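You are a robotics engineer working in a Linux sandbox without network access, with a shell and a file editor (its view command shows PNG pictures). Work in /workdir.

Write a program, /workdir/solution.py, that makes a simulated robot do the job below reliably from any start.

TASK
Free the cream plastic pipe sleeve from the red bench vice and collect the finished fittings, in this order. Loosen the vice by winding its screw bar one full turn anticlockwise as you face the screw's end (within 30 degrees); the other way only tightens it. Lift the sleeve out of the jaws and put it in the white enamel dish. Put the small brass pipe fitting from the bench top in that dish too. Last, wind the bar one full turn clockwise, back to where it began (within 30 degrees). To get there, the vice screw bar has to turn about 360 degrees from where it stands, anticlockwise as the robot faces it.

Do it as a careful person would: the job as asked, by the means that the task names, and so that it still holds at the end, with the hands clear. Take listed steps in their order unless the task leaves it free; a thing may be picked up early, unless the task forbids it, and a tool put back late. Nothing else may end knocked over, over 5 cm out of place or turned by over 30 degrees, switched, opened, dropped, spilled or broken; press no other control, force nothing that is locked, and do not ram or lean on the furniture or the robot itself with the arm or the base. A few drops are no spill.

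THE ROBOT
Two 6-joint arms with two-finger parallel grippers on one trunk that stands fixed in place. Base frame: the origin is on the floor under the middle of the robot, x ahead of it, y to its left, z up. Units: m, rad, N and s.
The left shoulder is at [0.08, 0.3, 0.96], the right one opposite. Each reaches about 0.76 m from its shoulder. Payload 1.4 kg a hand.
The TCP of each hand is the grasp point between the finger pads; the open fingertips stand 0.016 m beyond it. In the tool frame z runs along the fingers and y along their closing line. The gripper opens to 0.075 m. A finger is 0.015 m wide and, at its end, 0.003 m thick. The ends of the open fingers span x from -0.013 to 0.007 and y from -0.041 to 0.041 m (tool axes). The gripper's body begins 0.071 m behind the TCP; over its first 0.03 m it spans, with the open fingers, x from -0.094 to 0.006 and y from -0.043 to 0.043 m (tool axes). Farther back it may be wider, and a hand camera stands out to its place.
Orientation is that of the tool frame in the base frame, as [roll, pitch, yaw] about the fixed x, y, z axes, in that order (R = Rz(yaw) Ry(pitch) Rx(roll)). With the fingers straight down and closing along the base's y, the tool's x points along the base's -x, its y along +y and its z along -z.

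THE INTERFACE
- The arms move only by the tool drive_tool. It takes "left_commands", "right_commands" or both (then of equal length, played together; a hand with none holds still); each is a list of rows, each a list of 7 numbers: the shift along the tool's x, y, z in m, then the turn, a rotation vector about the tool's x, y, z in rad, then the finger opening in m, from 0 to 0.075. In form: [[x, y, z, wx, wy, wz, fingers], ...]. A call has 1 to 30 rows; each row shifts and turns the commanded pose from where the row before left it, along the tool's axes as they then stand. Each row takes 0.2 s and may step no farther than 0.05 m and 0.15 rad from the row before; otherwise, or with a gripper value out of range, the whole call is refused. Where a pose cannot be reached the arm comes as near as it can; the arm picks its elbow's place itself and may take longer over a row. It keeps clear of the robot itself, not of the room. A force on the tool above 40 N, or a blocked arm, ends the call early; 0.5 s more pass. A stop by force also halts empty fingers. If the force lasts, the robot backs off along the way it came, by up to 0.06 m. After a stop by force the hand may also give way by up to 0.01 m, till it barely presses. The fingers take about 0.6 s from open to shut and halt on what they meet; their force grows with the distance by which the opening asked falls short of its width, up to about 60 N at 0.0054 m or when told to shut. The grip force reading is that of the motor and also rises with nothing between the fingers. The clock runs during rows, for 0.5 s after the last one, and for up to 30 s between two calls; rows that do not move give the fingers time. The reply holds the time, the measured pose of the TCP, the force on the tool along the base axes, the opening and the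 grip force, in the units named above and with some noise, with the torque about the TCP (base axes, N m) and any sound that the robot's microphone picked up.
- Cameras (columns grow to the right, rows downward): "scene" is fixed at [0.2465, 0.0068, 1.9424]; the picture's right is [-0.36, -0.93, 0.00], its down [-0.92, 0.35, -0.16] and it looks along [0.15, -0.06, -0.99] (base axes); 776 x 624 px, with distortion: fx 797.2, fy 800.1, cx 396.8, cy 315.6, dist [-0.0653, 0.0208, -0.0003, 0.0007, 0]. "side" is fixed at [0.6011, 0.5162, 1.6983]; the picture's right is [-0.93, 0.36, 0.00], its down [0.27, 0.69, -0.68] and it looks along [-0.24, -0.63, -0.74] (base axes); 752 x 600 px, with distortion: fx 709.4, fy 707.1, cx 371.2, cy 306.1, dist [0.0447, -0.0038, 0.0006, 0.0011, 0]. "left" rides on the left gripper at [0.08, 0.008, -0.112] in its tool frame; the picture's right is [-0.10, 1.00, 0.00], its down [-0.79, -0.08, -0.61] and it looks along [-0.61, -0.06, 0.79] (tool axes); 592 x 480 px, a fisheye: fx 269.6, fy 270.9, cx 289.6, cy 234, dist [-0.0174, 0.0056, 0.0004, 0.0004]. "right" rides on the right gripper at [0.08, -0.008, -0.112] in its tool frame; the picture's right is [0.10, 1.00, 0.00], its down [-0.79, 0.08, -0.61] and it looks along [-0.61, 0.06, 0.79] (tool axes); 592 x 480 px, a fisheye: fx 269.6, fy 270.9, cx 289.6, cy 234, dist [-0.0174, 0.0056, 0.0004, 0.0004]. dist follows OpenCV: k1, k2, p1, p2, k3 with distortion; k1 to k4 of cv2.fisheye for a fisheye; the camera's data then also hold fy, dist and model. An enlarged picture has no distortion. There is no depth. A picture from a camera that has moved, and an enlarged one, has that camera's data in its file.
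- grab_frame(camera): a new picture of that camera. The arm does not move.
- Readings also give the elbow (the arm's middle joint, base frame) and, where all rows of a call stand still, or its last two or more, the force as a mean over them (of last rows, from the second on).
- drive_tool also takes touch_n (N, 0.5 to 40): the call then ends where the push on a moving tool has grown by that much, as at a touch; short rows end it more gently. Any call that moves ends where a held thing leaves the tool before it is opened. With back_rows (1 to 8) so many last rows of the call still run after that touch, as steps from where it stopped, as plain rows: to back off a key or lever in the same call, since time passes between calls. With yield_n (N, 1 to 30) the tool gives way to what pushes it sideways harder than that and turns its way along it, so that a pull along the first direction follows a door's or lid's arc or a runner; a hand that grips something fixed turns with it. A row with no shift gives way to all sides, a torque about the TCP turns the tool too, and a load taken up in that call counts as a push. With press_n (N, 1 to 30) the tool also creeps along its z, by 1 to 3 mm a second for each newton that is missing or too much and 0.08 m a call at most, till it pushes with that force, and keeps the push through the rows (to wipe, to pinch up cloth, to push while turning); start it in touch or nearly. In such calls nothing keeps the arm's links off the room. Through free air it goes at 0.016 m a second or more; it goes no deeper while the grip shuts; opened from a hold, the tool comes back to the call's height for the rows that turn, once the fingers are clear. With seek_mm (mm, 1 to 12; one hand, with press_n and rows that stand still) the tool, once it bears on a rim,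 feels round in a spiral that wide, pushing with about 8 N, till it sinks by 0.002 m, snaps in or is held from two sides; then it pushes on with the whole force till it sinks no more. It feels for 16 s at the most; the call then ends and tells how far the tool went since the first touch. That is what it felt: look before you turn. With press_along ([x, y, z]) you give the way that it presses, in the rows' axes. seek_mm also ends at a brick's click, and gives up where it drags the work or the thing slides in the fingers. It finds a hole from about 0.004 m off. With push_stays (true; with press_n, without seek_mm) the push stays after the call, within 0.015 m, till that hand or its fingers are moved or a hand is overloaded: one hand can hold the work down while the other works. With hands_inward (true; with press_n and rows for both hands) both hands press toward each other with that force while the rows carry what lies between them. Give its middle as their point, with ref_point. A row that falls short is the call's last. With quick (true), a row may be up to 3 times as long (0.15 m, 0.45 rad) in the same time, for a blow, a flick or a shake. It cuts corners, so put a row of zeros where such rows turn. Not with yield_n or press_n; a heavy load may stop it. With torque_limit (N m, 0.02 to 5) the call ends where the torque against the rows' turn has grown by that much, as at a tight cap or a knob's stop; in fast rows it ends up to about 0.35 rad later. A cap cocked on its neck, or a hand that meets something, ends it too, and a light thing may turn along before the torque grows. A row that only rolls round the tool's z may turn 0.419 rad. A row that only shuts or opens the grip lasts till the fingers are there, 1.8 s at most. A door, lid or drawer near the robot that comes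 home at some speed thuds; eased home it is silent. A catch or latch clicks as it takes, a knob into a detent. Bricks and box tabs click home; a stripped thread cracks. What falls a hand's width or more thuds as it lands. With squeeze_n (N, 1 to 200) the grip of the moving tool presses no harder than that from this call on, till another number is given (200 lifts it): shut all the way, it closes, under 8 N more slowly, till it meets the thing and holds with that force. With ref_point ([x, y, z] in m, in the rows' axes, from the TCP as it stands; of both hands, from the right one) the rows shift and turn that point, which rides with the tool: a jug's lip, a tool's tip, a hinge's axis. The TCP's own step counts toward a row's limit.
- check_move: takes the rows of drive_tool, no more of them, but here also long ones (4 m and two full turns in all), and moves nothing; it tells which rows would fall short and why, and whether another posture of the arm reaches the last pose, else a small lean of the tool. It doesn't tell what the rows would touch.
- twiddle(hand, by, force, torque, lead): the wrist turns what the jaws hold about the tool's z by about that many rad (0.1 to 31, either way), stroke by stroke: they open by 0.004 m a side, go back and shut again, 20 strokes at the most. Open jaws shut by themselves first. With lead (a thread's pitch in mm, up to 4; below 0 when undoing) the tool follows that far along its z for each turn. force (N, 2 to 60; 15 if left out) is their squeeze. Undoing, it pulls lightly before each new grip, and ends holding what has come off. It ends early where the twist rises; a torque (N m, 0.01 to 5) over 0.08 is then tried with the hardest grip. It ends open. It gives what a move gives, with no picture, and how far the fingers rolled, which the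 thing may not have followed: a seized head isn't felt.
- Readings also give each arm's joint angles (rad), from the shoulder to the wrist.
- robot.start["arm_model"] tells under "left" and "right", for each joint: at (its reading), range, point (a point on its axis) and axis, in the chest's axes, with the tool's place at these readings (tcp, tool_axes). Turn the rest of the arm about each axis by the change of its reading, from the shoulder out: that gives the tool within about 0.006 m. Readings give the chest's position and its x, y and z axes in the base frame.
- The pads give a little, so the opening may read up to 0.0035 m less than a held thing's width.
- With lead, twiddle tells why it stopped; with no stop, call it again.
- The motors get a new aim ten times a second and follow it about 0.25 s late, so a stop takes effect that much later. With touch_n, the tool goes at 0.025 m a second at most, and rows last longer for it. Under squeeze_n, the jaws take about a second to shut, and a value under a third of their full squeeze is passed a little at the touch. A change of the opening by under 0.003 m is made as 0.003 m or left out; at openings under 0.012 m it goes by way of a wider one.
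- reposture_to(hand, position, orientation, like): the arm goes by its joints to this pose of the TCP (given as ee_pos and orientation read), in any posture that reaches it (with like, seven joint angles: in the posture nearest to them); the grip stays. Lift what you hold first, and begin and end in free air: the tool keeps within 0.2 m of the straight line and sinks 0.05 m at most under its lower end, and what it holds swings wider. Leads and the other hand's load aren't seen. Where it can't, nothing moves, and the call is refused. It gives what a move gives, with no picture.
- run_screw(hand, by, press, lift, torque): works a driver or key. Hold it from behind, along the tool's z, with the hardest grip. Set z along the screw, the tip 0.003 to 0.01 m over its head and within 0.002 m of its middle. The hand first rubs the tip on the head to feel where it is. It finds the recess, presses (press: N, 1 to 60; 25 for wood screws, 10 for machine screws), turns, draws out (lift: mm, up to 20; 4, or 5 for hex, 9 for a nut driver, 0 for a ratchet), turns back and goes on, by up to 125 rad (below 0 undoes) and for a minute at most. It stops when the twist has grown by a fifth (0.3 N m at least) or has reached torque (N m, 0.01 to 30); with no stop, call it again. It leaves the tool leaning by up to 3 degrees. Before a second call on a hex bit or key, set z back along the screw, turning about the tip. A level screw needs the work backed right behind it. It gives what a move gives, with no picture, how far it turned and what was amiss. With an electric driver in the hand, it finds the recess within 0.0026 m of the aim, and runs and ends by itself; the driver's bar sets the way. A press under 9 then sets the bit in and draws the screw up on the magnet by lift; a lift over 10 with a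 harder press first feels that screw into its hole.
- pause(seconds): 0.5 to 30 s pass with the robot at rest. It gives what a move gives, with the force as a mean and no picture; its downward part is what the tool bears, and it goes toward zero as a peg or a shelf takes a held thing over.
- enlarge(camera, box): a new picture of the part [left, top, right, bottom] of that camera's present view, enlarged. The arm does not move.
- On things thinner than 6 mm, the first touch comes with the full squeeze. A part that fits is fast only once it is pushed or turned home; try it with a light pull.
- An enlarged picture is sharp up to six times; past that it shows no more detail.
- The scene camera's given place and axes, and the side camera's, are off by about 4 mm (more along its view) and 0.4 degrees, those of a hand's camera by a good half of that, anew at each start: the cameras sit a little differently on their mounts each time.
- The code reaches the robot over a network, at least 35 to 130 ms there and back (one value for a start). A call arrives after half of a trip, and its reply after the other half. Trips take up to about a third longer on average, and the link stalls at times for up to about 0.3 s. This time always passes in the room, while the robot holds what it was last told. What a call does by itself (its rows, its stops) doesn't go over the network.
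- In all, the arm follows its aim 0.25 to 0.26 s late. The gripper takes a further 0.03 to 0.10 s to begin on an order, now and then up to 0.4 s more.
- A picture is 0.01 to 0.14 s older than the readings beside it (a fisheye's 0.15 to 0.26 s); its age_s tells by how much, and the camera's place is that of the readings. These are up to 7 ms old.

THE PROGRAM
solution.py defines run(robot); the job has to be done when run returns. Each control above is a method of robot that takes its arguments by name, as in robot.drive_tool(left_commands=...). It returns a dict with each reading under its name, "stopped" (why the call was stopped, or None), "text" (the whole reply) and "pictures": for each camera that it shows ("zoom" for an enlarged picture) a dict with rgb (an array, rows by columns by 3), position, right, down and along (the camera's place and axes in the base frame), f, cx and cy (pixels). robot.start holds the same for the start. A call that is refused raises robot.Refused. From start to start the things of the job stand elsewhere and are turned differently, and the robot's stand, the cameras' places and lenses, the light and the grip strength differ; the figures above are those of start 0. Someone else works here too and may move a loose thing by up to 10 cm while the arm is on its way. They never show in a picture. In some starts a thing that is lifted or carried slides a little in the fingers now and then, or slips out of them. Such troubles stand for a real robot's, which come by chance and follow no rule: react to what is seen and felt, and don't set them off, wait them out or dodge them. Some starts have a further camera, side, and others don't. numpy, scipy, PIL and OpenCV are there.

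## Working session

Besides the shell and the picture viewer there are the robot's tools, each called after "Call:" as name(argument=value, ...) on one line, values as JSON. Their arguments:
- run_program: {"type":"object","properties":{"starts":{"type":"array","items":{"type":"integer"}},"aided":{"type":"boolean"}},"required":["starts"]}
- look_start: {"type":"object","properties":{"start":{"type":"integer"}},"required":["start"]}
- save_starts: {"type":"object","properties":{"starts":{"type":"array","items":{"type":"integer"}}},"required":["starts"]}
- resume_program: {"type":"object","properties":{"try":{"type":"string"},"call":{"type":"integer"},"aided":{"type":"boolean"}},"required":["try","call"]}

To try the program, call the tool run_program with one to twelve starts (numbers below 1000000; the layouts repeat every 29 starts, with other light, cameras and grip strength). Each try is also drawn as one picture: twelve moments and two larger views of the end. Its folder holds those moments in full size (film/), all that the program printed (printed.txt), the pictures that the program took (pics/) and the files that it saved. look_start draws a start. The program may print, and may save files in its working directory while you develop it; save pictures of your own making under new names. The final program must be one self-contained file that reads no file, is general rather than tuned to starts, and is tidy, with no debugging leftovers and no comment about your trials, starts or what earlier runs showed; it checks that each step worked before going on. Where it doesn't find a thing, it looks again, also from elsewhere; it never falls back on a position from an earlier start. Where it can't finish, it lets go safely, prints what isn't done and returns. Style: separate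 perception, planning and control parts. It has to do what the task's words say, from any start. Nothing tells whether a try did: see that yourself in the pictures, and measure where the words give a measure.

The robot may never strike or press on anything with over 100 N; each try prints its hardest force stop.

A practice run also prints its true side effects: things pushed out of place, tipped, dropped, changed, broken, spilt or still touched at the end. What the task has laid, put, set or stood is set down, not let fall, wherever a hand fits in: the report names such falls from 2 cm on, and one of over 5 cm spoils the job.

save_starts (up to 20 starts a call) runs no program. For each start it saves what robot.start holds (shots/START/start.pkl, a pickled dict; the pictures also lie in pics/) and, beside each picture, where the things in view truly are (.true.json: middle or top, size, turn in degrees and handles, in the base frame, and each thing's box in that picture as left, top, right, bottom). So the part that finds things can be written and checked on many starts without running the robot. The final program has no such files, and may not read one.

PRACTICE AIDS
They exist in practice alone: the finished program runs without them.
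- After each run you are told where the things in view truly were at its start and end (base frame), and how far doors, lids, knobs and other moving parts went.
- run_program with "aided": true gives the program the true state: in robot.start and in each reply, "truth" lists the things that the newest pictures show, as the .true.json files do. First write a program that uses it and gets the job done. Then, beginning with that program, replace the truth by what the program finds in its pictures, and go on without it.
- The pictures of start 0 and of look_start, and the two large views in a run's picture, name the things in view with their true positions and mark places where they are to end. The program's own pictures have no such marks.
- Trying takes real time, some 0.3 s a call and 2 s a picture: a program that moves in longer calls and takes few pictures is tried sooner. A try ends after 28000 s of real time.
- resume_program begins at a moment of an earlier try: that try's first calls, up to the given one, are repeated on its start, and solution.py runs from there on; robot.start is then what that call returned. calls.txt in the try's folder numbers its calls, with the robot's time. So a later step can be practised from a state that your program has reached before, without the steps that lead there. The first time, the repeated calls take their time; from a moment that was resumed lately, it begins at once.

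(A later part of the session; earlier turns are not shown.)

```bash
cd /workdir && cat > st.py <<'E'
import re,glob,sys,numpy as np
B=[];P={}
for f in sorted(x for p in sys.argv[1:] for x in glob.glob('runs/'+p+'*/log.txt')):
    r=f.split('/')[1]
    for l in open(f):
        m=re.search(r'#(\d+) +BAR thought (\S+) read (\S+) clarity (\S+) true (\S+)',l)
        if m: B.append((float(m[4]),round(float(m[3])-float(m[5]),1),r,m[1]))
        m=re.search(r'#(\d+) +(NO)?PLACE (\w+) (Vice|Dish|brass fitting|sleeve) ([\d./]+)',l)
        if m and int(m[1])>19: P.setdefault(m[4],[]).append((float(m[5].split('/')[-1]),r,m[1]))
print(len(B),'clarity',sorted(B)[:6]); print('err',sorted(B,key=lambda b:-abs(np.nan_to_num(b[1])))[:4])
for k,v in P.items(): print(k,len(v),sorted(v)[:9])
E
python3 st.py 012 013 014 019
```

```text
188 clarity [(0.69, -3.1, '013_start53', '44'), (0.7, 1.9, '013_start53', '31'), (0.74, 2.3, '014_start4', '30'), (0.74, 2.7, '014_start4', '112'), (0.75, -2.6, '013_start53', '136'), (0.75, 2.6, '014_start80', '30')]
err [(0.85, -4.0, '012_start93', '30'), (0.89, -3.4, '012_start48', '123'), (0.84, 3.4, '013_start53', '132'), (0.86, -3.1, '012_start48', '111')]
Dish 55 [(0.27, '012_start20', '89'), (0.35, '012_start93', '59'), (0.37, '012_start93', '57'), (0.61, '012_start1', '20'), (0.61, '014_start94', '83'), (0.68, '014_start80', '57'), (0.7, '012_start1', '67'), (0.7, '013_start35', '80'), (0.71, '013_start46', '83')]
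Vice 238 [(0.59, '014_start94', '51'), (0.61, '014_start94', '53'), (0.63, '014_start82', '49'), (0.63, '014_start82', '51'), (0.66, '019_start82', '52'), (0.68, '014_start80', '43'), (0.74, '012_start20', '53'), (0.74, '014_start80', '30'), (0.76, '012_start20', '30')]
brass fitting 53 [(0.0, '012_start93', '78'), (0.0, '013_start67', '76'), (0.0, '014_start4', '78'), (0.0, '014_start90', '78'), (0.69, '012_start3', '79'), (0.73, '014_start61', '82'), (0.75, '012_start20', '79'), (0.76, '014_start61', '80'), (0.8, '012_start1', '83')]
sleeve 4 [(0.75, '019_start56', '80'), (0.86, '019_start47', '83'), (0.96, '019_start47', '81'), (1.0, '019_start56', '78')]
```

Call:
run_program(starts=[5,6,7,9,10,11,12,13,14,16], aided=true)

```text
start 5: the program ran to its end; ended at 275 s after 134 calls; force stops 0; side effects: none; picture: runs/020_start5/film.png
truly, at the start (base frame, m): vice screw bar middle [0.371, 0.186, 0.951], turned to 2160.0 degrees (shut 0.0, open 200.0); pvc sleeve middle [0.44, 0.247, 1.042], turned 42.0 degrees; enamel dish middle [0.466, 0.463, 0.924], turned -128.0 degrees; brass nipple middle [0.242, 0.558, 0.919], turned 89.0 degrees; light bulb middle [0.31, 0.628, 0.958], turned 42.0 degrees; blown light bulb middle [0.404, 0.591, 0.958], turned 42.0 degrees; light bulb middle [0.377, 0.688, 0.958], turned 42.0 degrees; vice jaw middle [0.427, 0.236, 0.975], slid to 0.036 (shut 0.0, open 0.08); pipe coupling middle [0.061, 0.813, 0.923], turned 42.0 degrees; pliers drawer middle [0.235, 0.802, 0.758], slid to 0.0 (shut 0.0, open 0.3)
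truly, at the end (base frame, m): vice screw bar middle [0.371, 0.186, 0.951], turned to 2158.0 degrees (shut 0.0, open 200.0); pvc sleeve middle [0.484, 0.464, 0.927], turned 84.0 degrees; enamel dish middle [0.466, 0.463, 0.924], turned -128.0 degrees; brass nipple middle [0.446, 0.452, 0.923], turned 69.0 degrees; vice jaw middle [0.427, 0.236, 0.975], slid to 0.036 (shut 0.0, open 0.08); blown light bulb middle [0.404, 0.591, 0.958], turned 42.0 degrees; light bulb middle [0.327, 0.641, 0.958], turned 57.0 degrees
truly, parts that move: vice screw bar turns from 0 (shut) to 200 (open) degrees: 2160 at the start, 2158 to 2521 on the way, 2158 at the end; vice jaw slides from 0 (shut) to 80 (open) mm: 36 at the start, 36 to 42 on the way, 36 at the end; pliers drawer slides from 0 (shut) to 300 (open) mm: 0 at the start, 0 to 0 on the way, 0 at the end; compressor switch turns from 0 (shut) to 44 (open) degrees: -0 at the start, -0 to -0 on the way, -0 at the end; bench grinder switch turns from -7 (shut) to 7 (open) degrees: -7 at the start, -7 to -7 on the way, -7 at the end; bench grinder wheels turns from 0 (shut) to 180 (open) degrees: 0 at the start, 0 to 0 on the way, 0 at the end; lamp tester button slides from 0 (shut) to 3 (open) mm: -0 at the start, -0 to -0 on the way, -0 at the end; pipe welder switch turns from 0 (shut) to 44 (open) degrees: -0 at the start, -0 to -0 on the way, -0 at the end
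Collecting the brass fitting: it is not seen where it was.

start 6: the program ran to its end; ended at 252 s after 128 calls; force stops 0; side effects: none; picture: runs/020_start6/film.png
truly, at the start (base frame, m): vice screw bar middle [0.375, -0.202, 0.947], turned to 2160.0 degrees (shut 0.0, open 200.0); pvc sleeve middle [0.466, -0.195, 1.037], turned 4.0 degrees; enamel dish middle [0.536, -0.04, 0.919], turned -18.0 degrees; brass nipple middle [0.535, 0.222, 0.915], turned 106.0 degrees; vice jaw middle [0.449, -0.197, 0.971], slid to 0.036 (shut 0.0, open 0.08); pipe coupling middle [0.511, 0.484, 0.919], turned 4.0 degrees; compressor switch middle [0.6, -0.511, 0.712], turned to -0.0 degrees (shut 0.0, open 44.0); pipe coupling middle [0.51, 0.542, 0.919], turned 4.0 degrees; compressor relief valve middle [0.604, -0.571, 0.704], slid to -0.0 (shut 0.0, open 0.003); light bulb middle [0.639, 0.231, 0.954], turned 4.0 degrees; water pump pliers middle [0.634, 0.369, 0.747], turned 4.0 degrees; pipe coupling middle [0.511, 0.598, 0.919], turned 4.0 degrees; pliers drawer middle [0.642, 0.369, 0.753], slid to 0.0 (shut 0.0, open 0.3); pliers middle [0.627, 0.461, 0.747], turned 4.0 degrees; blown light bulb middle [0.691, 0.145, 0.954], turned 4.0 degrees; pipe welder switch middle [0.615, 0.598, 0.952], turned to -0.0 degrees (shut 0.0, open 44.0)
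truly, at the end (base frame, m): vice screw bar middle [0.375, -0.202, 0.947], turned to 2160.3 degrees (shut 0.0, open 200.0); pvc sleeve middle [0.52, -0.05, 0.928], turned -23.0 degrees; enamel dish middle [0.536, -0.04, 0.919], turned -18.0 degrees; brass nipple middle [0.551, -0.056, 0.919], turned 93.0 degrees; vice jaw middle [0.449, -0.197, 0.971], slid to 0.036 (shut 0.0, open 0.08); pipe coupling middle [0.511, 0.484, 0.919], turned 4.0 degrees; pipe coupling middle [0.51, 0.542, 0.919], turned 4.0 degrees; light bulb middle [0.639, 0.231, 0.954], turned 4.0 degrees; pipe coupling middle [0.511, 0.598, 0.919], turned 4.0 degrees
truly, parts that move: vice screw bar turns from 0 (shut) to 200 (open) degrees: 2160 at the start, 2160 to 2514 on the way, 2160.3 at the end; vice jaw slides from 0 (shut) to 80 (open) mm: 36 at the start, 36 to 41.9 on the way, 36 at the end; compressor switch turns from 0 (shut) to 44 (open) degrees: -0 at the start, -0 to -0 on the way, -0 at the end; compressor relief valve slides from 0 (shut) to 3 (open) mm: -0 at the start, -0 to -0 on the way, -0 at the end; pliers drawer slides from 0 (shut) to 300 (open) mm: 0 at the start, 0 to 0 on the way, 0 at the end; pipe welder switch turns from 0 (shut) to 44 (open) degrees: -0 at the start, -0 to -0 on the way, -0 at the end; bench grinder switch turns from -7 (shut) to 7 (open) degrees: -7 at the start, -7 to -7 on the way, -7 at the end; bench grinder wheels turns from 0 (shut) to 180 (open) degrees: 0 at the start, 0 to 0 on the way, 0 at the end

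start 7: the program ran to its end; ended at 249 s after 124 calls; force stops 0; side effects: none; picture: runs/020_start7/film.png
truly, at the start (base frame, m): vice screw bar middle [0.388, -0.133, 0.939], turned to 2160.0 degrees (shut 0.0, open 200.0); pvc sleeve middle [0.48, -0.13, 1.029], turned 2.0 degrees; enamel dish middle [0.574, 0.035, 0.911], turned 38.0 degrees; brass nipple middle [0.704, 0.163, 0.906], turned 111.0 degrees; vice jaw middle [0.463, -0.131, 0.963], slid to 0.036 (shut 0.0, open 0.08); pipe coupling middle [0.554, 0.547, 0.911], turned 2.0 degrees; pliers drawer middle [0.68, 0.427, 0.745], slid to 0.0 (shut 0.0, open 0.3); pipe coupling middle [0.555, 0.605, 0.911], turned 2.0 degrees; compressor relief valve middle [0.602, -0.511, 0.695], slid to -0.0 (shut 0.0, open 0.003); light bulb middle [0.746, 0.249, 0.946], turned 2.0 degrees; pipe coupling middle [0.559, 0.661, 0.911], turned 2.0 degrees; blown light bulb middle [0.794, 0.16, 0.946], turned 2.0 degrees; light bulb middle [0.836, 0.252, 0.946], turned 2.0 degrees; pipe welder switch middle [0.662, 0.656, 0.943], turned to -0.0 degrees (shut 0.0, open 44.0)
truly, at the end (base frame, m): vice screw bar middle [0.388, -0.133, 0.939], turned to 2167.0 degrees (shut 0.0, open 200.0); pvc sleeve middle [0.587, 0.023, 0.914], turned 0.0 degrees; enamel dish middle [0.57, 0.033, 0.911], turned 38.0 degrees; brass nipple middle [0.553, 0.03, 0.91], turned 97.0 degrees; vice jaw middle [0.463, -0.131, 0.963], slid to 0.0361 (shut 0.0, open 0.08); pipe coupling middle [0.554, 0.547, 0.911], turned 2.0 degrees
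truly, parts that move: vice screw bar turns from 0 (shut) to 200 (open) degrees: 2160 at the start, 2160 to 2524.7 on the way, 2167 at the end; vice jaw slides from 0 (shut) to 80 (open) mm: 36 at the start, 36 to 42.1 on the way, 36.1 at the end; pliers drawer slides from 0 (shut) to 300 (open) mm: 0 at the start, 0 to 0 on the way, 0 at the end; compressor relief valve slides from 0 (shut) to 3 (open) mm: -0 at the start, -0 to -0 on the way, -0 at the end; pipe welder switch turns from 0 (shut) to 44 (open) degrees: -0 at the start, -0 to -0 on the way, -0 at the end; compressor switch turns from 0 (shut) to 44 (open) degrees: -0 at the start, -0 to -0 on the way, -0 at the end; bench grinder switch turns from -7 (shut) to 7 (open) degrees: -7 at the start, -7 to -7 on the way, -7 at the end; bench grinder wheels turns from 0 (shut) to 180 (open) degrees: 0 at the start, 0 to 0 on the way, 0 at the end

start 9: the program ran to its end; ended at 254 s after 126 calls; force stops 0; side effects: none; picture: runs/020_start9/film.png
truly, at the start (base frame, m): vice screw bar middle [0.392, -0.154, 0.945], turned to 2160.0 degrees (shut 0.0, open 200.0); pvc sleeve middle [0.484, -0.149, 1.035], turned 3.0 degrees; enamel dish middle [0.618, 0.098, 0.917], turned -24.0 degrees; brass nipple middle [0.513, 0.423, 0.912], turned -91.0 degrees; vice jaw middle [0.467, -0.15, 0.969], slid to 0.036 (shut 0.0, open 0.08); pipe coupling middle [0.541, 0.529, 0.917], turned 3.0 degrees; light bulb middle [0.66, 0.34, 0.952], turned 3.0 degrees; pliers drawer middle [0.669, 0.413, 0.751], slid to 0.0 (shut 0.0, open 0.3); pipe coupling middle [0.541, 0.588, 0.917], turned 3.0 degrees; blown light bulb middle [0.71, 0.253, 0.952], turned 3.0 degrees; pliers middle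 [0.656, 0.504, 0.744], turned 3.0 degrees; compressor relief valve middle [0.615, -0.527, 0.701], slid to -0.0 (shut 0.0, open 0.003); light bulb middle [0.75, 0.345, 0.952], turned 3.0 degrees; pipe coupling middle [0.542, 0.643, 0.917], turned 3.0 degrees; pipe welder switch middle [0.646, 0.642, 0.949], turned to -0.0 degrees (shut 0.0, open 44.0)
truly, at the end (base frame, m): vice screw bar middle [0.392, -0.154, 0.945], turned to 2161.7 degrees (shut 0.0, open 200.0); pvc sleeve middle [0.636, 0.095, 0.92], turned 29.0 degrees; enamel dish middle [0.618, 0.098, 0.917], turned -24.0 degrees; brass nipple middle [0.595, 0.089, 0.916], turned -90.0 degrees; vice jaw middle [0.467, -0.15, 0.969], slid to 0.036 (shut 0.0, open 0.08); pipe coupling middle [0.541, 0.529, 0.917], turned 3.0 degrees; light bulb middle [0.66, 0.34, 0.952], turned 3.0 degrees
truly, parts that move: vice screw bar turns from 0 (shut) to 200 (open) degrees: 2160 at the start, 2160 to 2514.9 on the way, 2161.7 at the end; vice jaw slides from 0 (shut) to 80 (open) mm: 36 at the start, 36 to 41.9 on the way, 36 at the end; pliers drawer slides from 0 (shut) to 300 (open) mm: 0 at the start, 0 to 0 on the way, 0 at the end; compressor relief valve slides from 0 (shut) to 3 (open) mm: -0 at the start, -0 to -0 on the way, -0 at the end; pipe welder switch turns from 0 (shut) to 44 (open) degrees: -0 at the start, -0 to -0 on the way, -0 at the end; compressor switch turns from 0 (shut) to 44 (open) degrees: -0 at the start, -0 to -0 on the way, -0 at the end; bench grinder switch turns from -7 (shut) to 7 (open) degrees: -7 at the start, -7 to -7 on the way, -7 at the end; lamp tester button slides from 0 (shut) to 3 (open) mm: -0 at the start, -0 to -0 on the way, -0 at the end

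start 10: the program ran to its end; ended at 249 s after 120 calls; force stops 0; side effects: none; picture: runs/020_start10/film.png
truly, at the start (base frame, m): vice screw bar middle [0.382, -0.236, 0.95], turned to 2160.0 degrees (shut 0.0, open 200.0); pvc sleeve middle [0.473, -0.246, 1.04], turned -6.0 degrees; enamel dish middle [0.627, -0.095, 0.922], turned -27.0 degrees; brass nipple middle [0.629, 0.167, 0.918], turned 72.0 degrees; vice jaw middle [0.456, -0.244, 0.974], slid to 0.036 (shut 0.0, open 0.08); pipe coupling middle [0.64, 0.414, 0.922], turned -6.0 degrees; compressor switch middle [0.547, -0.58, 0.715], turned to -0.0 degrees (shut 0.0, open 44.0); pipe coupling middle [0.649, 0.472, 0.922], turned -6.0 degrees; compressor relief valve middle [0.541, -0.64, 0.707], slid to -0.0 (shut 0.0, open 0.003); pipe coupling middle [0.66, 0.526, 0.922], turned -6.0 degrees; water pump pliers middle [0.74, 0.279, 0.75], turned -6.0 degrees; pliers middle [0.75, 0.371, 0.75], turned -6.0 degrees; pliers drawer middle [0.748, 0.278, 0.756], slid to 0.0 (shut 0.0, open 0.3); pipe welder switch middle [0.762, 0.508, 0.955], turned to -0.0 degrees (shut 0.0, open 44.0)
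truly, at the end (base frame, m): vice screw bar middle [0.382, -0.236, 0.95], turned to 2161.8 degrees (shut 0.0, open 200.0); pvc sleeve middle [0.643, -0.105, 0.926], turned 45.0 degrees; enamel dish middle [0.627, -0.094, 0.922], turned -28.0 degrees; brass nipple middle [0.606, -0.08, 0.922], turned 60.0 degrees; vice jaw middle [0.456, -0.244, 0.974], slid to 0.036 (shut 0.0, open 0.08); pipe coupling middle [0.64, 0.414, 0.922], turned -6.0 degrees
truly, parts that move: vice screw bar turns from 0 (shut) to 200 (open) degrees: 2160 at the start, 2159.9 to 2514.6 on the way, 2161.8 at the end; vice jaw slides from 0 (shut) to 80 (open) mm: 36 at the start, 36 to 41.9 on the way, 36 at the end; compressor switch turns from 0 (shut) to 44 (open) degrees: -0 at the start, -0 to -0 on the way, -0 at the end; compressor relief valve slides from 0 (shut) to 3 (open) mm: -0 at the start, -0 to -0 on the way, -0 at the end; pliers drawer slides from 0 (shut) to 300 (open) mm: 0 at the start, 0 to 0 on the way, 0 at the end; pipe welder switch turns from 0 (shut) to 44 (open) degrees: -0 at the start, -0 to -0 on the way, -0 at the end; bench grinder switch turns from -7 (shut) to 7 (open) degrees: -7 at the start, -7 to -7 on the way, -7 at the end; bench grinder wheels turns from 0 (shut) to 180 (open) degrees: 0 at the start, 0 to 0 on the way, 0 at the end

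start 11: the program ran to its end; ended at 267 s after 132 calls; force stops 0; side effects: none; picture: runs/020_start11/film.png
truly, at the start (base frame, m): vice screw bar middle [0.373, -0.139, 0.95], turned to 2160.0 degrees (shut 0.0, open 200.0); pvc sleeve middle [0.464, -0.132, 1.04], turned 5.0 degrees; enamel dish middle [0.652, 0.081, 0.922], turned 96.0 degrees; brass nipple middle [0.548, 0.328, 0.918], turned -176.0 degrees; vice jaw middle [0.447, -0.133, 0.974], slid to 0.036 (shut 0.0, open 0.08); compressor switch middle [0.6, -0.446, 0.715], turned to -0.0 degrees (shut 0.0, open 44.0); pipe coupling middle [0.506, 0.548, 0.922], turned 5.0 degrees; compressor relief valve middle [0.604, -0.507, 0.707], slid to -0.0 (shut 0.0, open 0.003); pipe coupling middle [0.504, 0.606, 0.922], turned 5.0 degrees; pliers drawer middle [0.637, 0.434, 0.756], slid to 0.0 (shut 0.0, open 0.3); light bulb middle [0.709, 0.259, 0.957], turned 5.0 degrees; pipe coupling middle [0.505, 0.662, 0.922], turned 5.0 degrees
truly, at the end (base frame, m): vice screw bar middle [0.373, -0.139, 0.95], turned to 2161.2 degrees (shut 0.0, open 200.0); pvc sleeve middle [0.67, 0.076, 0.926], turned -71.0 degrees; enamel dish middle [0.652, 0.083, 0.922], turned 97.0 degrees; brass nipple middle [0.635, 0.104, 0.922], turned -140.0 degrees; vice jaw middle [0.447, -0.133, 0.974], slid to 0.036 (shut 0.0, open 0.08); pipe coupling middle [0.506, 0.548, 0.922], turned 5.0 degrees; pipe coupling middle [0.504, 0.606, 0.922], turned 5.0 degrees
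truly, parts that move: vice screw bar turns from 0 (shut) to 200 (open) degrees: 2160 at the start, 2160 to 2515.3 on the way, 2161.2 at the end; vice jaw slides from 0 (shut) to 80 (open) mm: 36 at the start, 36 to 41.9 on the way, 36 at the end; compressor switch turns from 0 (shut) to 44 (open) degrees: -0 at the start, -0 to -0 on the way, -0 at the end; compressor relief valve slides from 0 (shut) to 3 (open) mm: -0 at the start, -0 to -0 on the way, -0 at the end; pliers drawer slides from 0 (shut) to 300 (open) mm: 0 at the start, 0 to 0 on the way, 0 at the end; bench grinder switch turns from -7 (shut) to 7 (open) degrees: -7 at the start, -7 to -7 on the way, -7 at the end; bench grinder wheels turns from 0 (shut) to 180 (open) degrees: 0 at the start, 0 to 0 on the way, 0 at the end; lamp tester button slides from 0 (shut) to 3 (open) mm: -0 at the start, -0 to -0 on the way, -0 at the end

start 12: the program ran to its end; ended at 248 s after 119 calls; force stops 0; side effects: none; picture: runs/020_start12/film.png
truly, at the start (base frame, m): vice screw bar middle [0.398, -0.175, 0.936], turned to 2160.0 degrees (shut 0.0, open 200.0); pvc sleeve middle [0.489, -0.181, 1.026], turned -4.0 degrees; enamel dish middle [0.605, 0.015, 0.908], turned 69.0 degrees; brass nipple middle [0.605, 0.196, 0.904], turned 50.0 degrees; vice jaw middle [0.472, -0.18, 0.96], slid to 0.036 (shut 0.0, open 0.08); compressor switch middle [0.579, -0.511, 0.701], turned to -0.0 degrees (shut 0.0, open 44.0); pipe coupling middle [0.627, 0.486, 0.908], turned -4.0 degrees; compressor relief valve middle [0.575, -0.572, 0.693], slid to -0.0 (shut 0.0, open 0.003); light bulb middle [0.723, 0.291, 0.943], turned -4.0 degrees; pipe coupling middle [0.634, 0.544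, 0.908], turned -4.0 degrees; water pump pliers middle [0.733, 0.355, 0.736], turned -4.0 degrees; pliers drawer middle [0.741, 0.355, 0.742], slid to 0.0 (shut 0.0, open 0.3); blown light bulb middle [0.762, 0.198, 0.943], turned -4.0 degrees; pipe coupling middle [0.642, 0.599, 0.908], turned -4.0 degrees; light bulb middle [0.813, 0.285, 0.943], turned -4.0 degrees
truly, at the end (base frame, m): vice screw bar middle [0.398, -0.175, 0.936], turned to 2165.3 degrees (shut 0.0, open 200.0); pvc sleeve middle [0.623, 0.01, 0.912], turned 59.0 degrees; enamel dish middle [0.605, 0.015, 0.908], turned 69.0 degrees; brass nipple middle [0.575, 0.028, 0.907], turned 66.0 degrees; vice jaw middle [0.472, -0.18, 0.96], slid to 0.0361 (shut 0.0, open 0.08)
truly, parts that move: vice screw bar turns from 0 (shut) to 200 (open) degrees: 2160 at the start, 2159.7 to 2519.8 on the way, 2165.3 at the end; vice jaw slides from 0 (shut) to 80 (open) mm: 36 at the start, 36 to 42 on the way, 36.1 at the end; compressor switch turns from 0 (shut) to 44 (open) degrees: -0 at the start, -0 to -0 on the way, -0 at the end; compressor relief valve slides from 0 (shut) to 3 (open) mm: -0 at the start, -0 to -0 on the way, -0 at the end; pliers drawer slides from 0 (shut) to 300 (open) mm: 0 at the start, 0 to 0 on the way, 0 at the end; bench grinder switch turns from -7 (shut) to 7 (open) degrees: -7 at the start, -7 to -7 on the way, -7 at the end; bench grinder wheels turns from 0 (shut) to 180 (open) degrees: 0 at the start, 0 to 0 on the way, 0 at the end; lamp tester button slides from 0 (shut) to 3 (open) mm: -0 at the start, -0 to -0 on the way, -0 at the end

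start 13: the program ran to its end; ended at 250 s after 119 calls; force stops 0; side effects: none; picture: runs/020_start13/film.png
truly, at the start (base frame, m): vice screw bar middle [0.394, -0.104, 0.941], turned to 2160.0 degrees (shut 0.0, open 200.0); pvc sleeve middle [0.486, -0.096, 1.031], turned 5.0 degrees; enamel dish middle [0.569, 0.113, 0.913], turned 85.0 degrees; brass nipple middle [0.548, 0.389, 0.908], turned 64.0 degrees; vice jaw middle [0.469, -0.098, 0.965], slid to 0.036 (shut 0.0, open 0.08); light bulb middle [0.649, 0.371, 0.948], turned 5.0 degrees; compressor switch middle [0.624, -0.409, 0.706], turned to -0.0 degrees (shut 0.0, open 44.0); pipe coupling middle [0.521, 0.584, 0.913], turned 5.0 degrees; blown light bulb middle [0.702, 0.285, 0.948], turned 5.0 degrees; water pump pliers middle [0.646, 0.47, 0.741], turned 5.0 degrees; pliers drawer middle [0.653, 0.471, 0.747], slid to 0.0 (shut 0.0, open 0.3); compressor relief valve middle [0.63, -0.47, 0.697], slid to -0.0 (shut 0.0, open 0.003); light bulb middle [0.738, 0.379, 0.948], turned 5.0 degrees; pipe coupling middle [0.519, 0.642, 0.913], turned 5.0 degrees; pliers middle [0.637, 0.563, 0.74], turned 5.0 degrees
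truly, at the end (base frame, m): vice screw bar middle [0.394, -0.104, 0.941], turned to 2159.8 degrees (shut 0.0, open 200.0); pvc sleeve middle [0.585, 0.106, 0.916], turned 30.0 degrees; enamel dish middle [0.569, 0.113, 0.913], turned 85.0 degrees; brass nipple middle [0.536, 0.104, 0.912], turned 105.0 degrees; vice jaw middle [0.469, -0.098, 0.965], slid to 0.036 (shut 0.0, open 0.08); light bulb middle [0.649, 0.371, 0.948], turned 5.0 degrees; pipe coupling middle [0.521, 0.584, 0.913], turned 5.0 degrees
truly, parts that move: vice screw bar turns from 0 (shut) to 200 (open) degrees: 2160 at the start, 2159.8 to 2516.2 on the way, 2159.8 at the end; vice jaw slides from 0 (shut) to 80 (open) mm: 36 at the start, 36 to 41.9 on the way, 36 at the end; compressor switch turns from 0 (shut) to 44 (open) degrees: -0 at the start, -0 to -0 on the way, -0 at the end; pliers drawer slides from 0 (shut) to 300 (open) mm: 0 at the start, 0 to 0 on the way, 0 at the end; compressor relief valve slides from 0 (shut) to 3 (open) mm: -0 at the start, -0 to -0 on the way, -0 at the end; bench grinder switch turns from -7 (shut) to 7 (open) degrees: -7 at the start, -7 to -7 on the way, -7 at the end; bench grinder wheels turns from 0 (shut) to 180 (open) degrees: 0 at the start, 0 to 0 on the way, 0 at the end; lamp tester button slides from 0 (shut) to 3 (open) mm: -0 at the start, -0 to -0 on the way, -0 at the end

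start 14: the program ran to its end; ended at 248 s after 122 calls; force stops 0; side effects: none; picture: runs/020_start14/film.png
truly, at the start (base frame, m): vice screw bar middle [0.368, 0.135, 0.945], turned to 2160.0 degrees (shut 0.0, open 200.0); pvc sleeve middle [0.435, 0.198, 1.035], turned 43.0 degrees; enamel dish middle [0.632, 0.388, 0.917], turned 171.0 degrees; brass nipple middle [0.405, 0.501, 0.912], turned 24.0 degrees; light bulb middle [0.401, 0.67, 0.952], turned 43.0 degrees; blown light bulb middle [0.495, 0.634, 0.952], turned 43.0 degrees; vice jaw middle [0.423, 0.186, 0.969], slid to 0.036 (shut 0.0, open 0.08); light bulb middle [0.467, 0.731, 0.952], turned 43.0 degrees; pipe coupling middle [0.048, 0.758, 0.917], turned 43.0 degrees; pliers drawer middle [0.222, 0.749, 0.751], slid to 0.0 (shut 0.0, open 0.3); pipe coupling middle [0.011, 0.803, 0.917], turned 43.0 degrees
truly, at the end (base frame, m): vice screw bar middle [0.368, 0.135, 0.945], turned to 2158.8 degrees (shut 0.0, open 200.0); pvc sleeve middle [0.647, 0.391, 0.92], turned 37.0 degrees; enamel dish middle [0.632, 0.388, 0.917], turned 171.0 degrees; brass nipple middle [0.603, 0.375, 0.916], turned 103.0 degrees; vice jaw middle [0.423, 0.186, 0.969], slid to 0.036 (shut 0.0, open 0.08)
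truly, parts that move: vice screw bar turns from 0 (shut) to 200 (open) degrees: 2160 at the start, 2158.8 to 2520.3 on the way, 2158.8 at the end; vice jaw slides from 0 (shut) to 80 (open) mm: 36 at the start, 36 to 42 on the way, 36 at the end; pliers drawer slides from 0 (shut) to 300 (open) mm: 0 at the start, 0 to 0 on the way, 0 at the end; compressor switch turns from 0 (shut) to 44 (open) degrees: -0 at the start, -0 to -0 on the way, -0 at the end; bench grinder switch turns from -7 (shut) to 7 (open) degrees: -7 at the start, -7 to -7 on the way, -7 at the end; bench grinder wheels turns from 0 (shut) to 180 (open) degrees: 0 at the start, 0 to 0 on the way, 0 at the end; lamp tester button slides from 0 (shut) to 3 (open) mm: -0 at the start, -0 to -0 on the way, -0 at the end

start 16: the program ran to its end; ended at 252 s after 124 calls; force stops 0; side effects: none; picture: runs/020_start16/film.png
truly, at the start (base frame, m): vice screw bar middle [0.394, -0.167, 0.94], turned to 2160.0 degrees (shut 0.0, open 200.0); pvc sleeve middle [0.485, -0.159, 1.03], turned 4.0 degrees; enamel dish middle [0.544, -0.016, 0.912], turned -1.0 degrees; brass nipple middle [0.522, 0.293, 0.908], turned -11.0 degrees; pipe coupling middle [0.529, 0.52, 0.912], turned 5.0 degrees; vice jaw middle [0.468, -0.161, 0.964], slid to 0.036 (shut 0.0, open 0.08); water pump pliers middle [0.652, 0.405, 0.74], turned 5.0 degrees; pipe coupling middle [0.527, 0.578, 0.912], turned 5.0 degrees; compressor switch middle [0.62, -0.474, 0.705], turned to -0.0 degrees (shut 0.0, open 44.0); light bulb middle [0.691, 0.228, 0.947], turned 5.0 degrees; pliers drawer middle [0.659, 0.406, 0.746], slid to 0.0 (shut 0.0, open 0.3); compressor relief valve middle [0.625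, -0.535, 0.697], slid to -0.0 (shut 0.0, open 0.003); pliers middle [0.644, 0.498, 0.74], turned 5.0 degrees; pipe coupling middle [0.528, 0.634, 0.912], turned 5.0 degrees; blown light bulb middle [0.743, 0.142, 0.947], turned 5.0 degrees; light bulb middle [0.781, 0.235, 0.947], turned 5.0 degrees
truly, at the end (base frame, m): vice screw bar middle [0.394, -0.167, 0.94], turned to 2161.5 degrees (shut 0.0, open 200.0); pvc sleeve middle [0.535, -0.032, 0.921], turned 6.0 degrees; enamel dish middle [0.544, -0.016, 0.912], turned -1.0 degrees; brass nipple middle [0.562, 0.001, 0.912], turned -117.0 degrees; vice jaw middle [0.468, -0.161, 0.964], slid to 0.036 (shut 0.0, open 0.08); pipe coupling middle [0.529, 0.52, 0.912], turned 5.0 degrees; pipe coupling middle [0.527, 0.578, 0.912], turned 5.0 degrees
truly, parts that move: vice screw bar turns from 0 (shut) to 200 (open) degrees: 2160 at the start, 2159.8 to 2514.2 on the way, 2161.5 at the end; vice jaw slides from 0 (shut) to 80 (open) mm: 36 at the start, 36 to 41.9 on the way, 36 at the end; compressor switch turns from 0 (shut) to 44 (open) degrees: -0 at the start, -0 to -0 on the way, -0 at the end; pliers drawer slides from 0 (shut) to 300 (open) mm: 0 at the start, 0 to 0 on the way, 0 at the end; compressor relief valve slides from 0 (shut) to 3 (open) mm: -0 at the start, -0 to -0 on the way, -0 at the end; pipe welder switch turns from 0 (shut) to 44 (open) degrees: -0 at the start, -0 to -0 on the way, -0 at the end; bench grinder switch turns from -7 (shut) to 7 (open) degrees: -7 at the start, -7 to -7 on the way, -7 at the end; bench grinder wheels turns from 0 (shut) to 180 (open) degrees: 0 at the start, 0 to 0 on the way, 0 at the end
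```

```bash
cd /workdir && ls && ls runs 2>/dev/null | tail -15; cat lg.sh; cat build.sh
```

```text
build.sh
dev
lg.sh
mk.py
mkresume.py
mont.py
pics
runs
shots
solution.py
src
src_bak1
st.py
start0
tab.py
v
018_start56
018_start82
019_start47
019_start56
019_start82
020_start10
020_start11
020_start12
020_start13
020_start14
020_start16
020_start5
020_start6
020_start7
020_start9
#!/bin/bash
# usage: lg.sh run pattern
for d in /workdir/runs/$1*; do echo "-- $(basename $d)"; grep -E "$2" $d/log.txt | sed -E 's/ +/ /g; s/\[ /[/g' | cut -c1-${3:-170}; done
#!/bin/bash
cd /workdir; cat src/a_shapes.py src/b_see.py src/d_plan.py src/e_control.py src/f_job.py > dev/sol.py
if [ "$1" = final ]; then cp dev/sol.py solution.py; else cat dev/sol.py src/z_debug.py > solution.py; fi
python3 -m pyflakes dev/sol.py 2>/dev/null; python3 -c "import ast;ast.parse(open('solution.py').read())"; wc -l dev/sol.py
```

```bash
cd /workdir && ./lg.sh 020_start5 'SURVEY|grasp|PLACE|==' 260 | tail -60
```

```text
-- 020_start5
 0.0 #5 SURVEY scene dish [253.3 143. -28. ] [254.6 144.6 -27. ] | sleeve [89.2 0.2 87.9] [0.7 0. 0.7] [92.1 0. 91. ] 53 | brass fitting [148.7 361.6 -32.9] [0.7 0.8 -0. ] [149.7 364.1 -32. ] 0 bulbs 6 clutter 1640
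 11.9 #12 SURVEY scene dish [253.1 143.4 -28. ] [254.6 144.6 -27. ] | sleeve [89.1 0.2 87.9] [0.7 0. 0.7] [92.1 0. 91. ] 53 | brass fitting [148.8 361.8 -32.9] [0.7 0.7 -0. ] [149.7 364.1 -32. ] 0 bulbs 7 clutter 1624
 19.6 #14 NOPLACE right Dish 0.98/0.47 [-8.4 -0.8 -1.7 0.9 -0.2 0.4] err [8.4 1. 1.4 -0.7 -0. -0.7]
 26.3 #17 PLACE left Dish 0.93/0.90 [-8.9 -3.1 -17. 2.6 2. -0.6] err [8.7 3.2 17.1 -2.6 -1.9 0.6]
 26.3 #17 == wind 
 27.7 #18 == make_stroke right
 32.8 #20 PLACE right Vice 0.96 [-0.6 -4.5 -0.7 0.7 0.1 -0.6] err [9. 5. 1.2 -1.3 0.1 -0.2]
 52.3 #29 PLACE right Vice 0.92 [-3.6 0.5 -0.6 0.2 -0.3 0.1] err [12.8 4.4 3.7 -1.7 -0. -0.3]
 53.3 #30 == make_stroke right
 61.6 #33 PLACE right Vice 0.93 [1.9 0.1 -1.8 -0.1 0.2 -0.1] err [9.3 4.9 2.2 -1.3 0.4 -0.2]
 82.9 #43 PLACE right Vice 0.95 [-1.6 0. 1.1 0.2 -0.2 -0. ] err [12.9 4.3 3.8 -1.8 0. -0.2]
 82.9 #43 == collect 
 82.9 #43 == search_for 
 89.2 #47 SURVEY scene dish [253.1 143.4 -28. ] [254.6 144.6 -27. ] | sleeve [86.2 1. 87.9] [0.7 -0. 0.7] [89.9 0.6 87. ] 47 | brass fitting [148.8 361.7 -32.9] [0.7 0.7 -0. ] [149.7 364.1 -32. ] 0 bulbs 7 clutter 1625
 89.2 #47 grasp R False 2.2 tilt 67 incl 0 [-1.2 -0. -1.2]
 89.2 #47 grasp L False 0.6 tilt 39 incl -2 [-1.5 -0. -0.9]
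 89.2 #47 == pick left
 97.9 #50 PLACE left Vice 0.89 [-0.6 -1.3 1.3 0. -0.2 -0.5] err [10.4 3.1 10.5 -3. -2.2 2.1]
100.1 #52 PLACE left Vice 0.83 [-0.4 -0.1 0.9 -0.3 -0. -0.1] err [10.6 3.4 9.4 -2.7 -2.2 2.3]
109.9 #56 == put_in_dish left
116.9 #58 PLACE left Dish 0.80/1.00 [-2.2 2.8 1.7 0.4 0.1 0.4] err [12.5 3.2 5.9 -1.6 -2.1 2.6]
131.7 #66 == search_for 
135.8 #70 SURVEY scene dish [253.1 143.4 -28. ] [254.6 144.6 -27. ] | sleeve [265. 133.9 -20.2] [-0.6 0.8 0. ] [268.7 134.8 -24. ] 90 | brass fitting [148.8 361.8 -32.9] [0.7 0.7 -0. ] [149.7 364.1 -32. ] 0 bulbs 7 clutter 1628
135.8 #70 == collect 
135.8 #70 == search_for 
135.8 #73 SURVEY scene dish [253.1 143.4 -28. ] [254.6 144.6 -27. ] | sleeve [264.9 133.9 -20.2] [-0.6 0.8 0. ] [268.7 134.8 -24. ] 90 | brass fitting [148.8 361.7 -32.9] [0.7 0.7 -0. ] [149.7 364.1 -32. ] 0 bulbs 7 clutter 1632
135.8 #73 grasp R False 2130.2 tilt 85 incl 85 [5. 1.1 21.6]
135.8 #73 grasp R True 3063.1 tilt 85 incl 84 [-1. -0. 9.]
135.8 #73 grasp L False 2.6 tilt 43 incl 0 [-1.5 0. 9.5]
135.8 #73 grasp L True 4.1 tilt 0 incl 0 [-1. 0. 6.5]
135.8 #73 == pick left
153.1 #77 NOPLACE left brass fitting 0.00/0.00 [0. 0. 0. 0. 0. 0.] err [5.9 11.1 7.5 0.5 -1.9 3.1]
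153.1 #77 == let_go left
157.4 #80 == search_for 
165.8 #85 SURVEY scene dish [253.1 143.4 -28. ] [254.6 144.6 -27. ] | sleeve [264.9 133.9 -20.2] [-0.6 0.8 0. ] [268.7 134.8 -24. ] 90 | brass fitting [228.8 360.9 -32.9] [1. 0.1 -0. ] [229.9 362.7 -32. ] 88 bulbs 6 clutter 1630
165.8 #85 grasp R False 7555.3 tilt 80 incl 49 [-2.6 4.2 22.2]
165.8 #85 grasp R True 9036.1 tilt 80 incl 50 [-1. -0. 9.]
165.8 #85 grasp L False 5.2 tilt 47 incl 0 [-3.1 -0.1 11.3]
165.8 #85 grasp L True 82.0 tilt 48 incl 0 [-1. -0. 9.]
165.8 #85 == pick left
176.8 #88 PLACE left brass fitting 0.00/0.97/0.93 [2.4 9.3 -1.6 0.3 -0.6 -2.2] err [8.5 -0.3 13.6 -1.1 -2.7 3.4]
179.3 #90 PLACE left brass fitting 0.57/0.89 [2.4 0.3 -0.7 -0. -0.1 0. ] err [5.6 -1. 14.4 -1.2 -2.5 3.3]
192.9 #97 == put_in_dish left
198.9 #99 PLACE left Dish 0.74/1.00 [-2.2 -8.6 4.2 1.6 0.6 0.6] err [12.8 7.6 6.1 -1.3 -3. 3.3]
208.8 #104 == search_for 
213.0 #108 SURVEY scene dish [252.9 143.5 -28. ] [254.6 144.6 -27. ] | sleeve [265. 132.9 -20.2] [0.7 -0.7 -0. ] [268.8 133.4 -24. ] 90 | brass fitting [229.7 147.5 -27.9] [0.9 0.5 -0. ] [232.4 149.6 -28. ] 150 bulbs 6 clutter 1630
213.0 #108 == wind 
215.2 #109 == make_stroke right
221.4 #111 PLACE right Vice 0.90 [0. -0.3 0. -0.1 0.1 0.1] err [12.9 4.6 3.7 -1.7 -0.1 -0.2]
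239.6 #119 PLACE right Vice 0.92 [1.1 -0.3 0.5 -0.2 0.2 -0. ] err [9.5 5.5 0.9 -1.2 0.2 -0.2]
240.6 #120 == make_stroke right
248.9 #123 PLACE right Vice 0.88 [-0.8 -0.1 0.1 0.1 0. 0.1] err [12.7 4.9 3.5 -1.5 -0.2 -0.3]
270.0 #133 PLACE right Vice 0.94 [0.9 0.1 -0.1 -0.1 0.1 -0.1] err [9.4 5.6 0.8 -1.2 0.2 -0.2]
```

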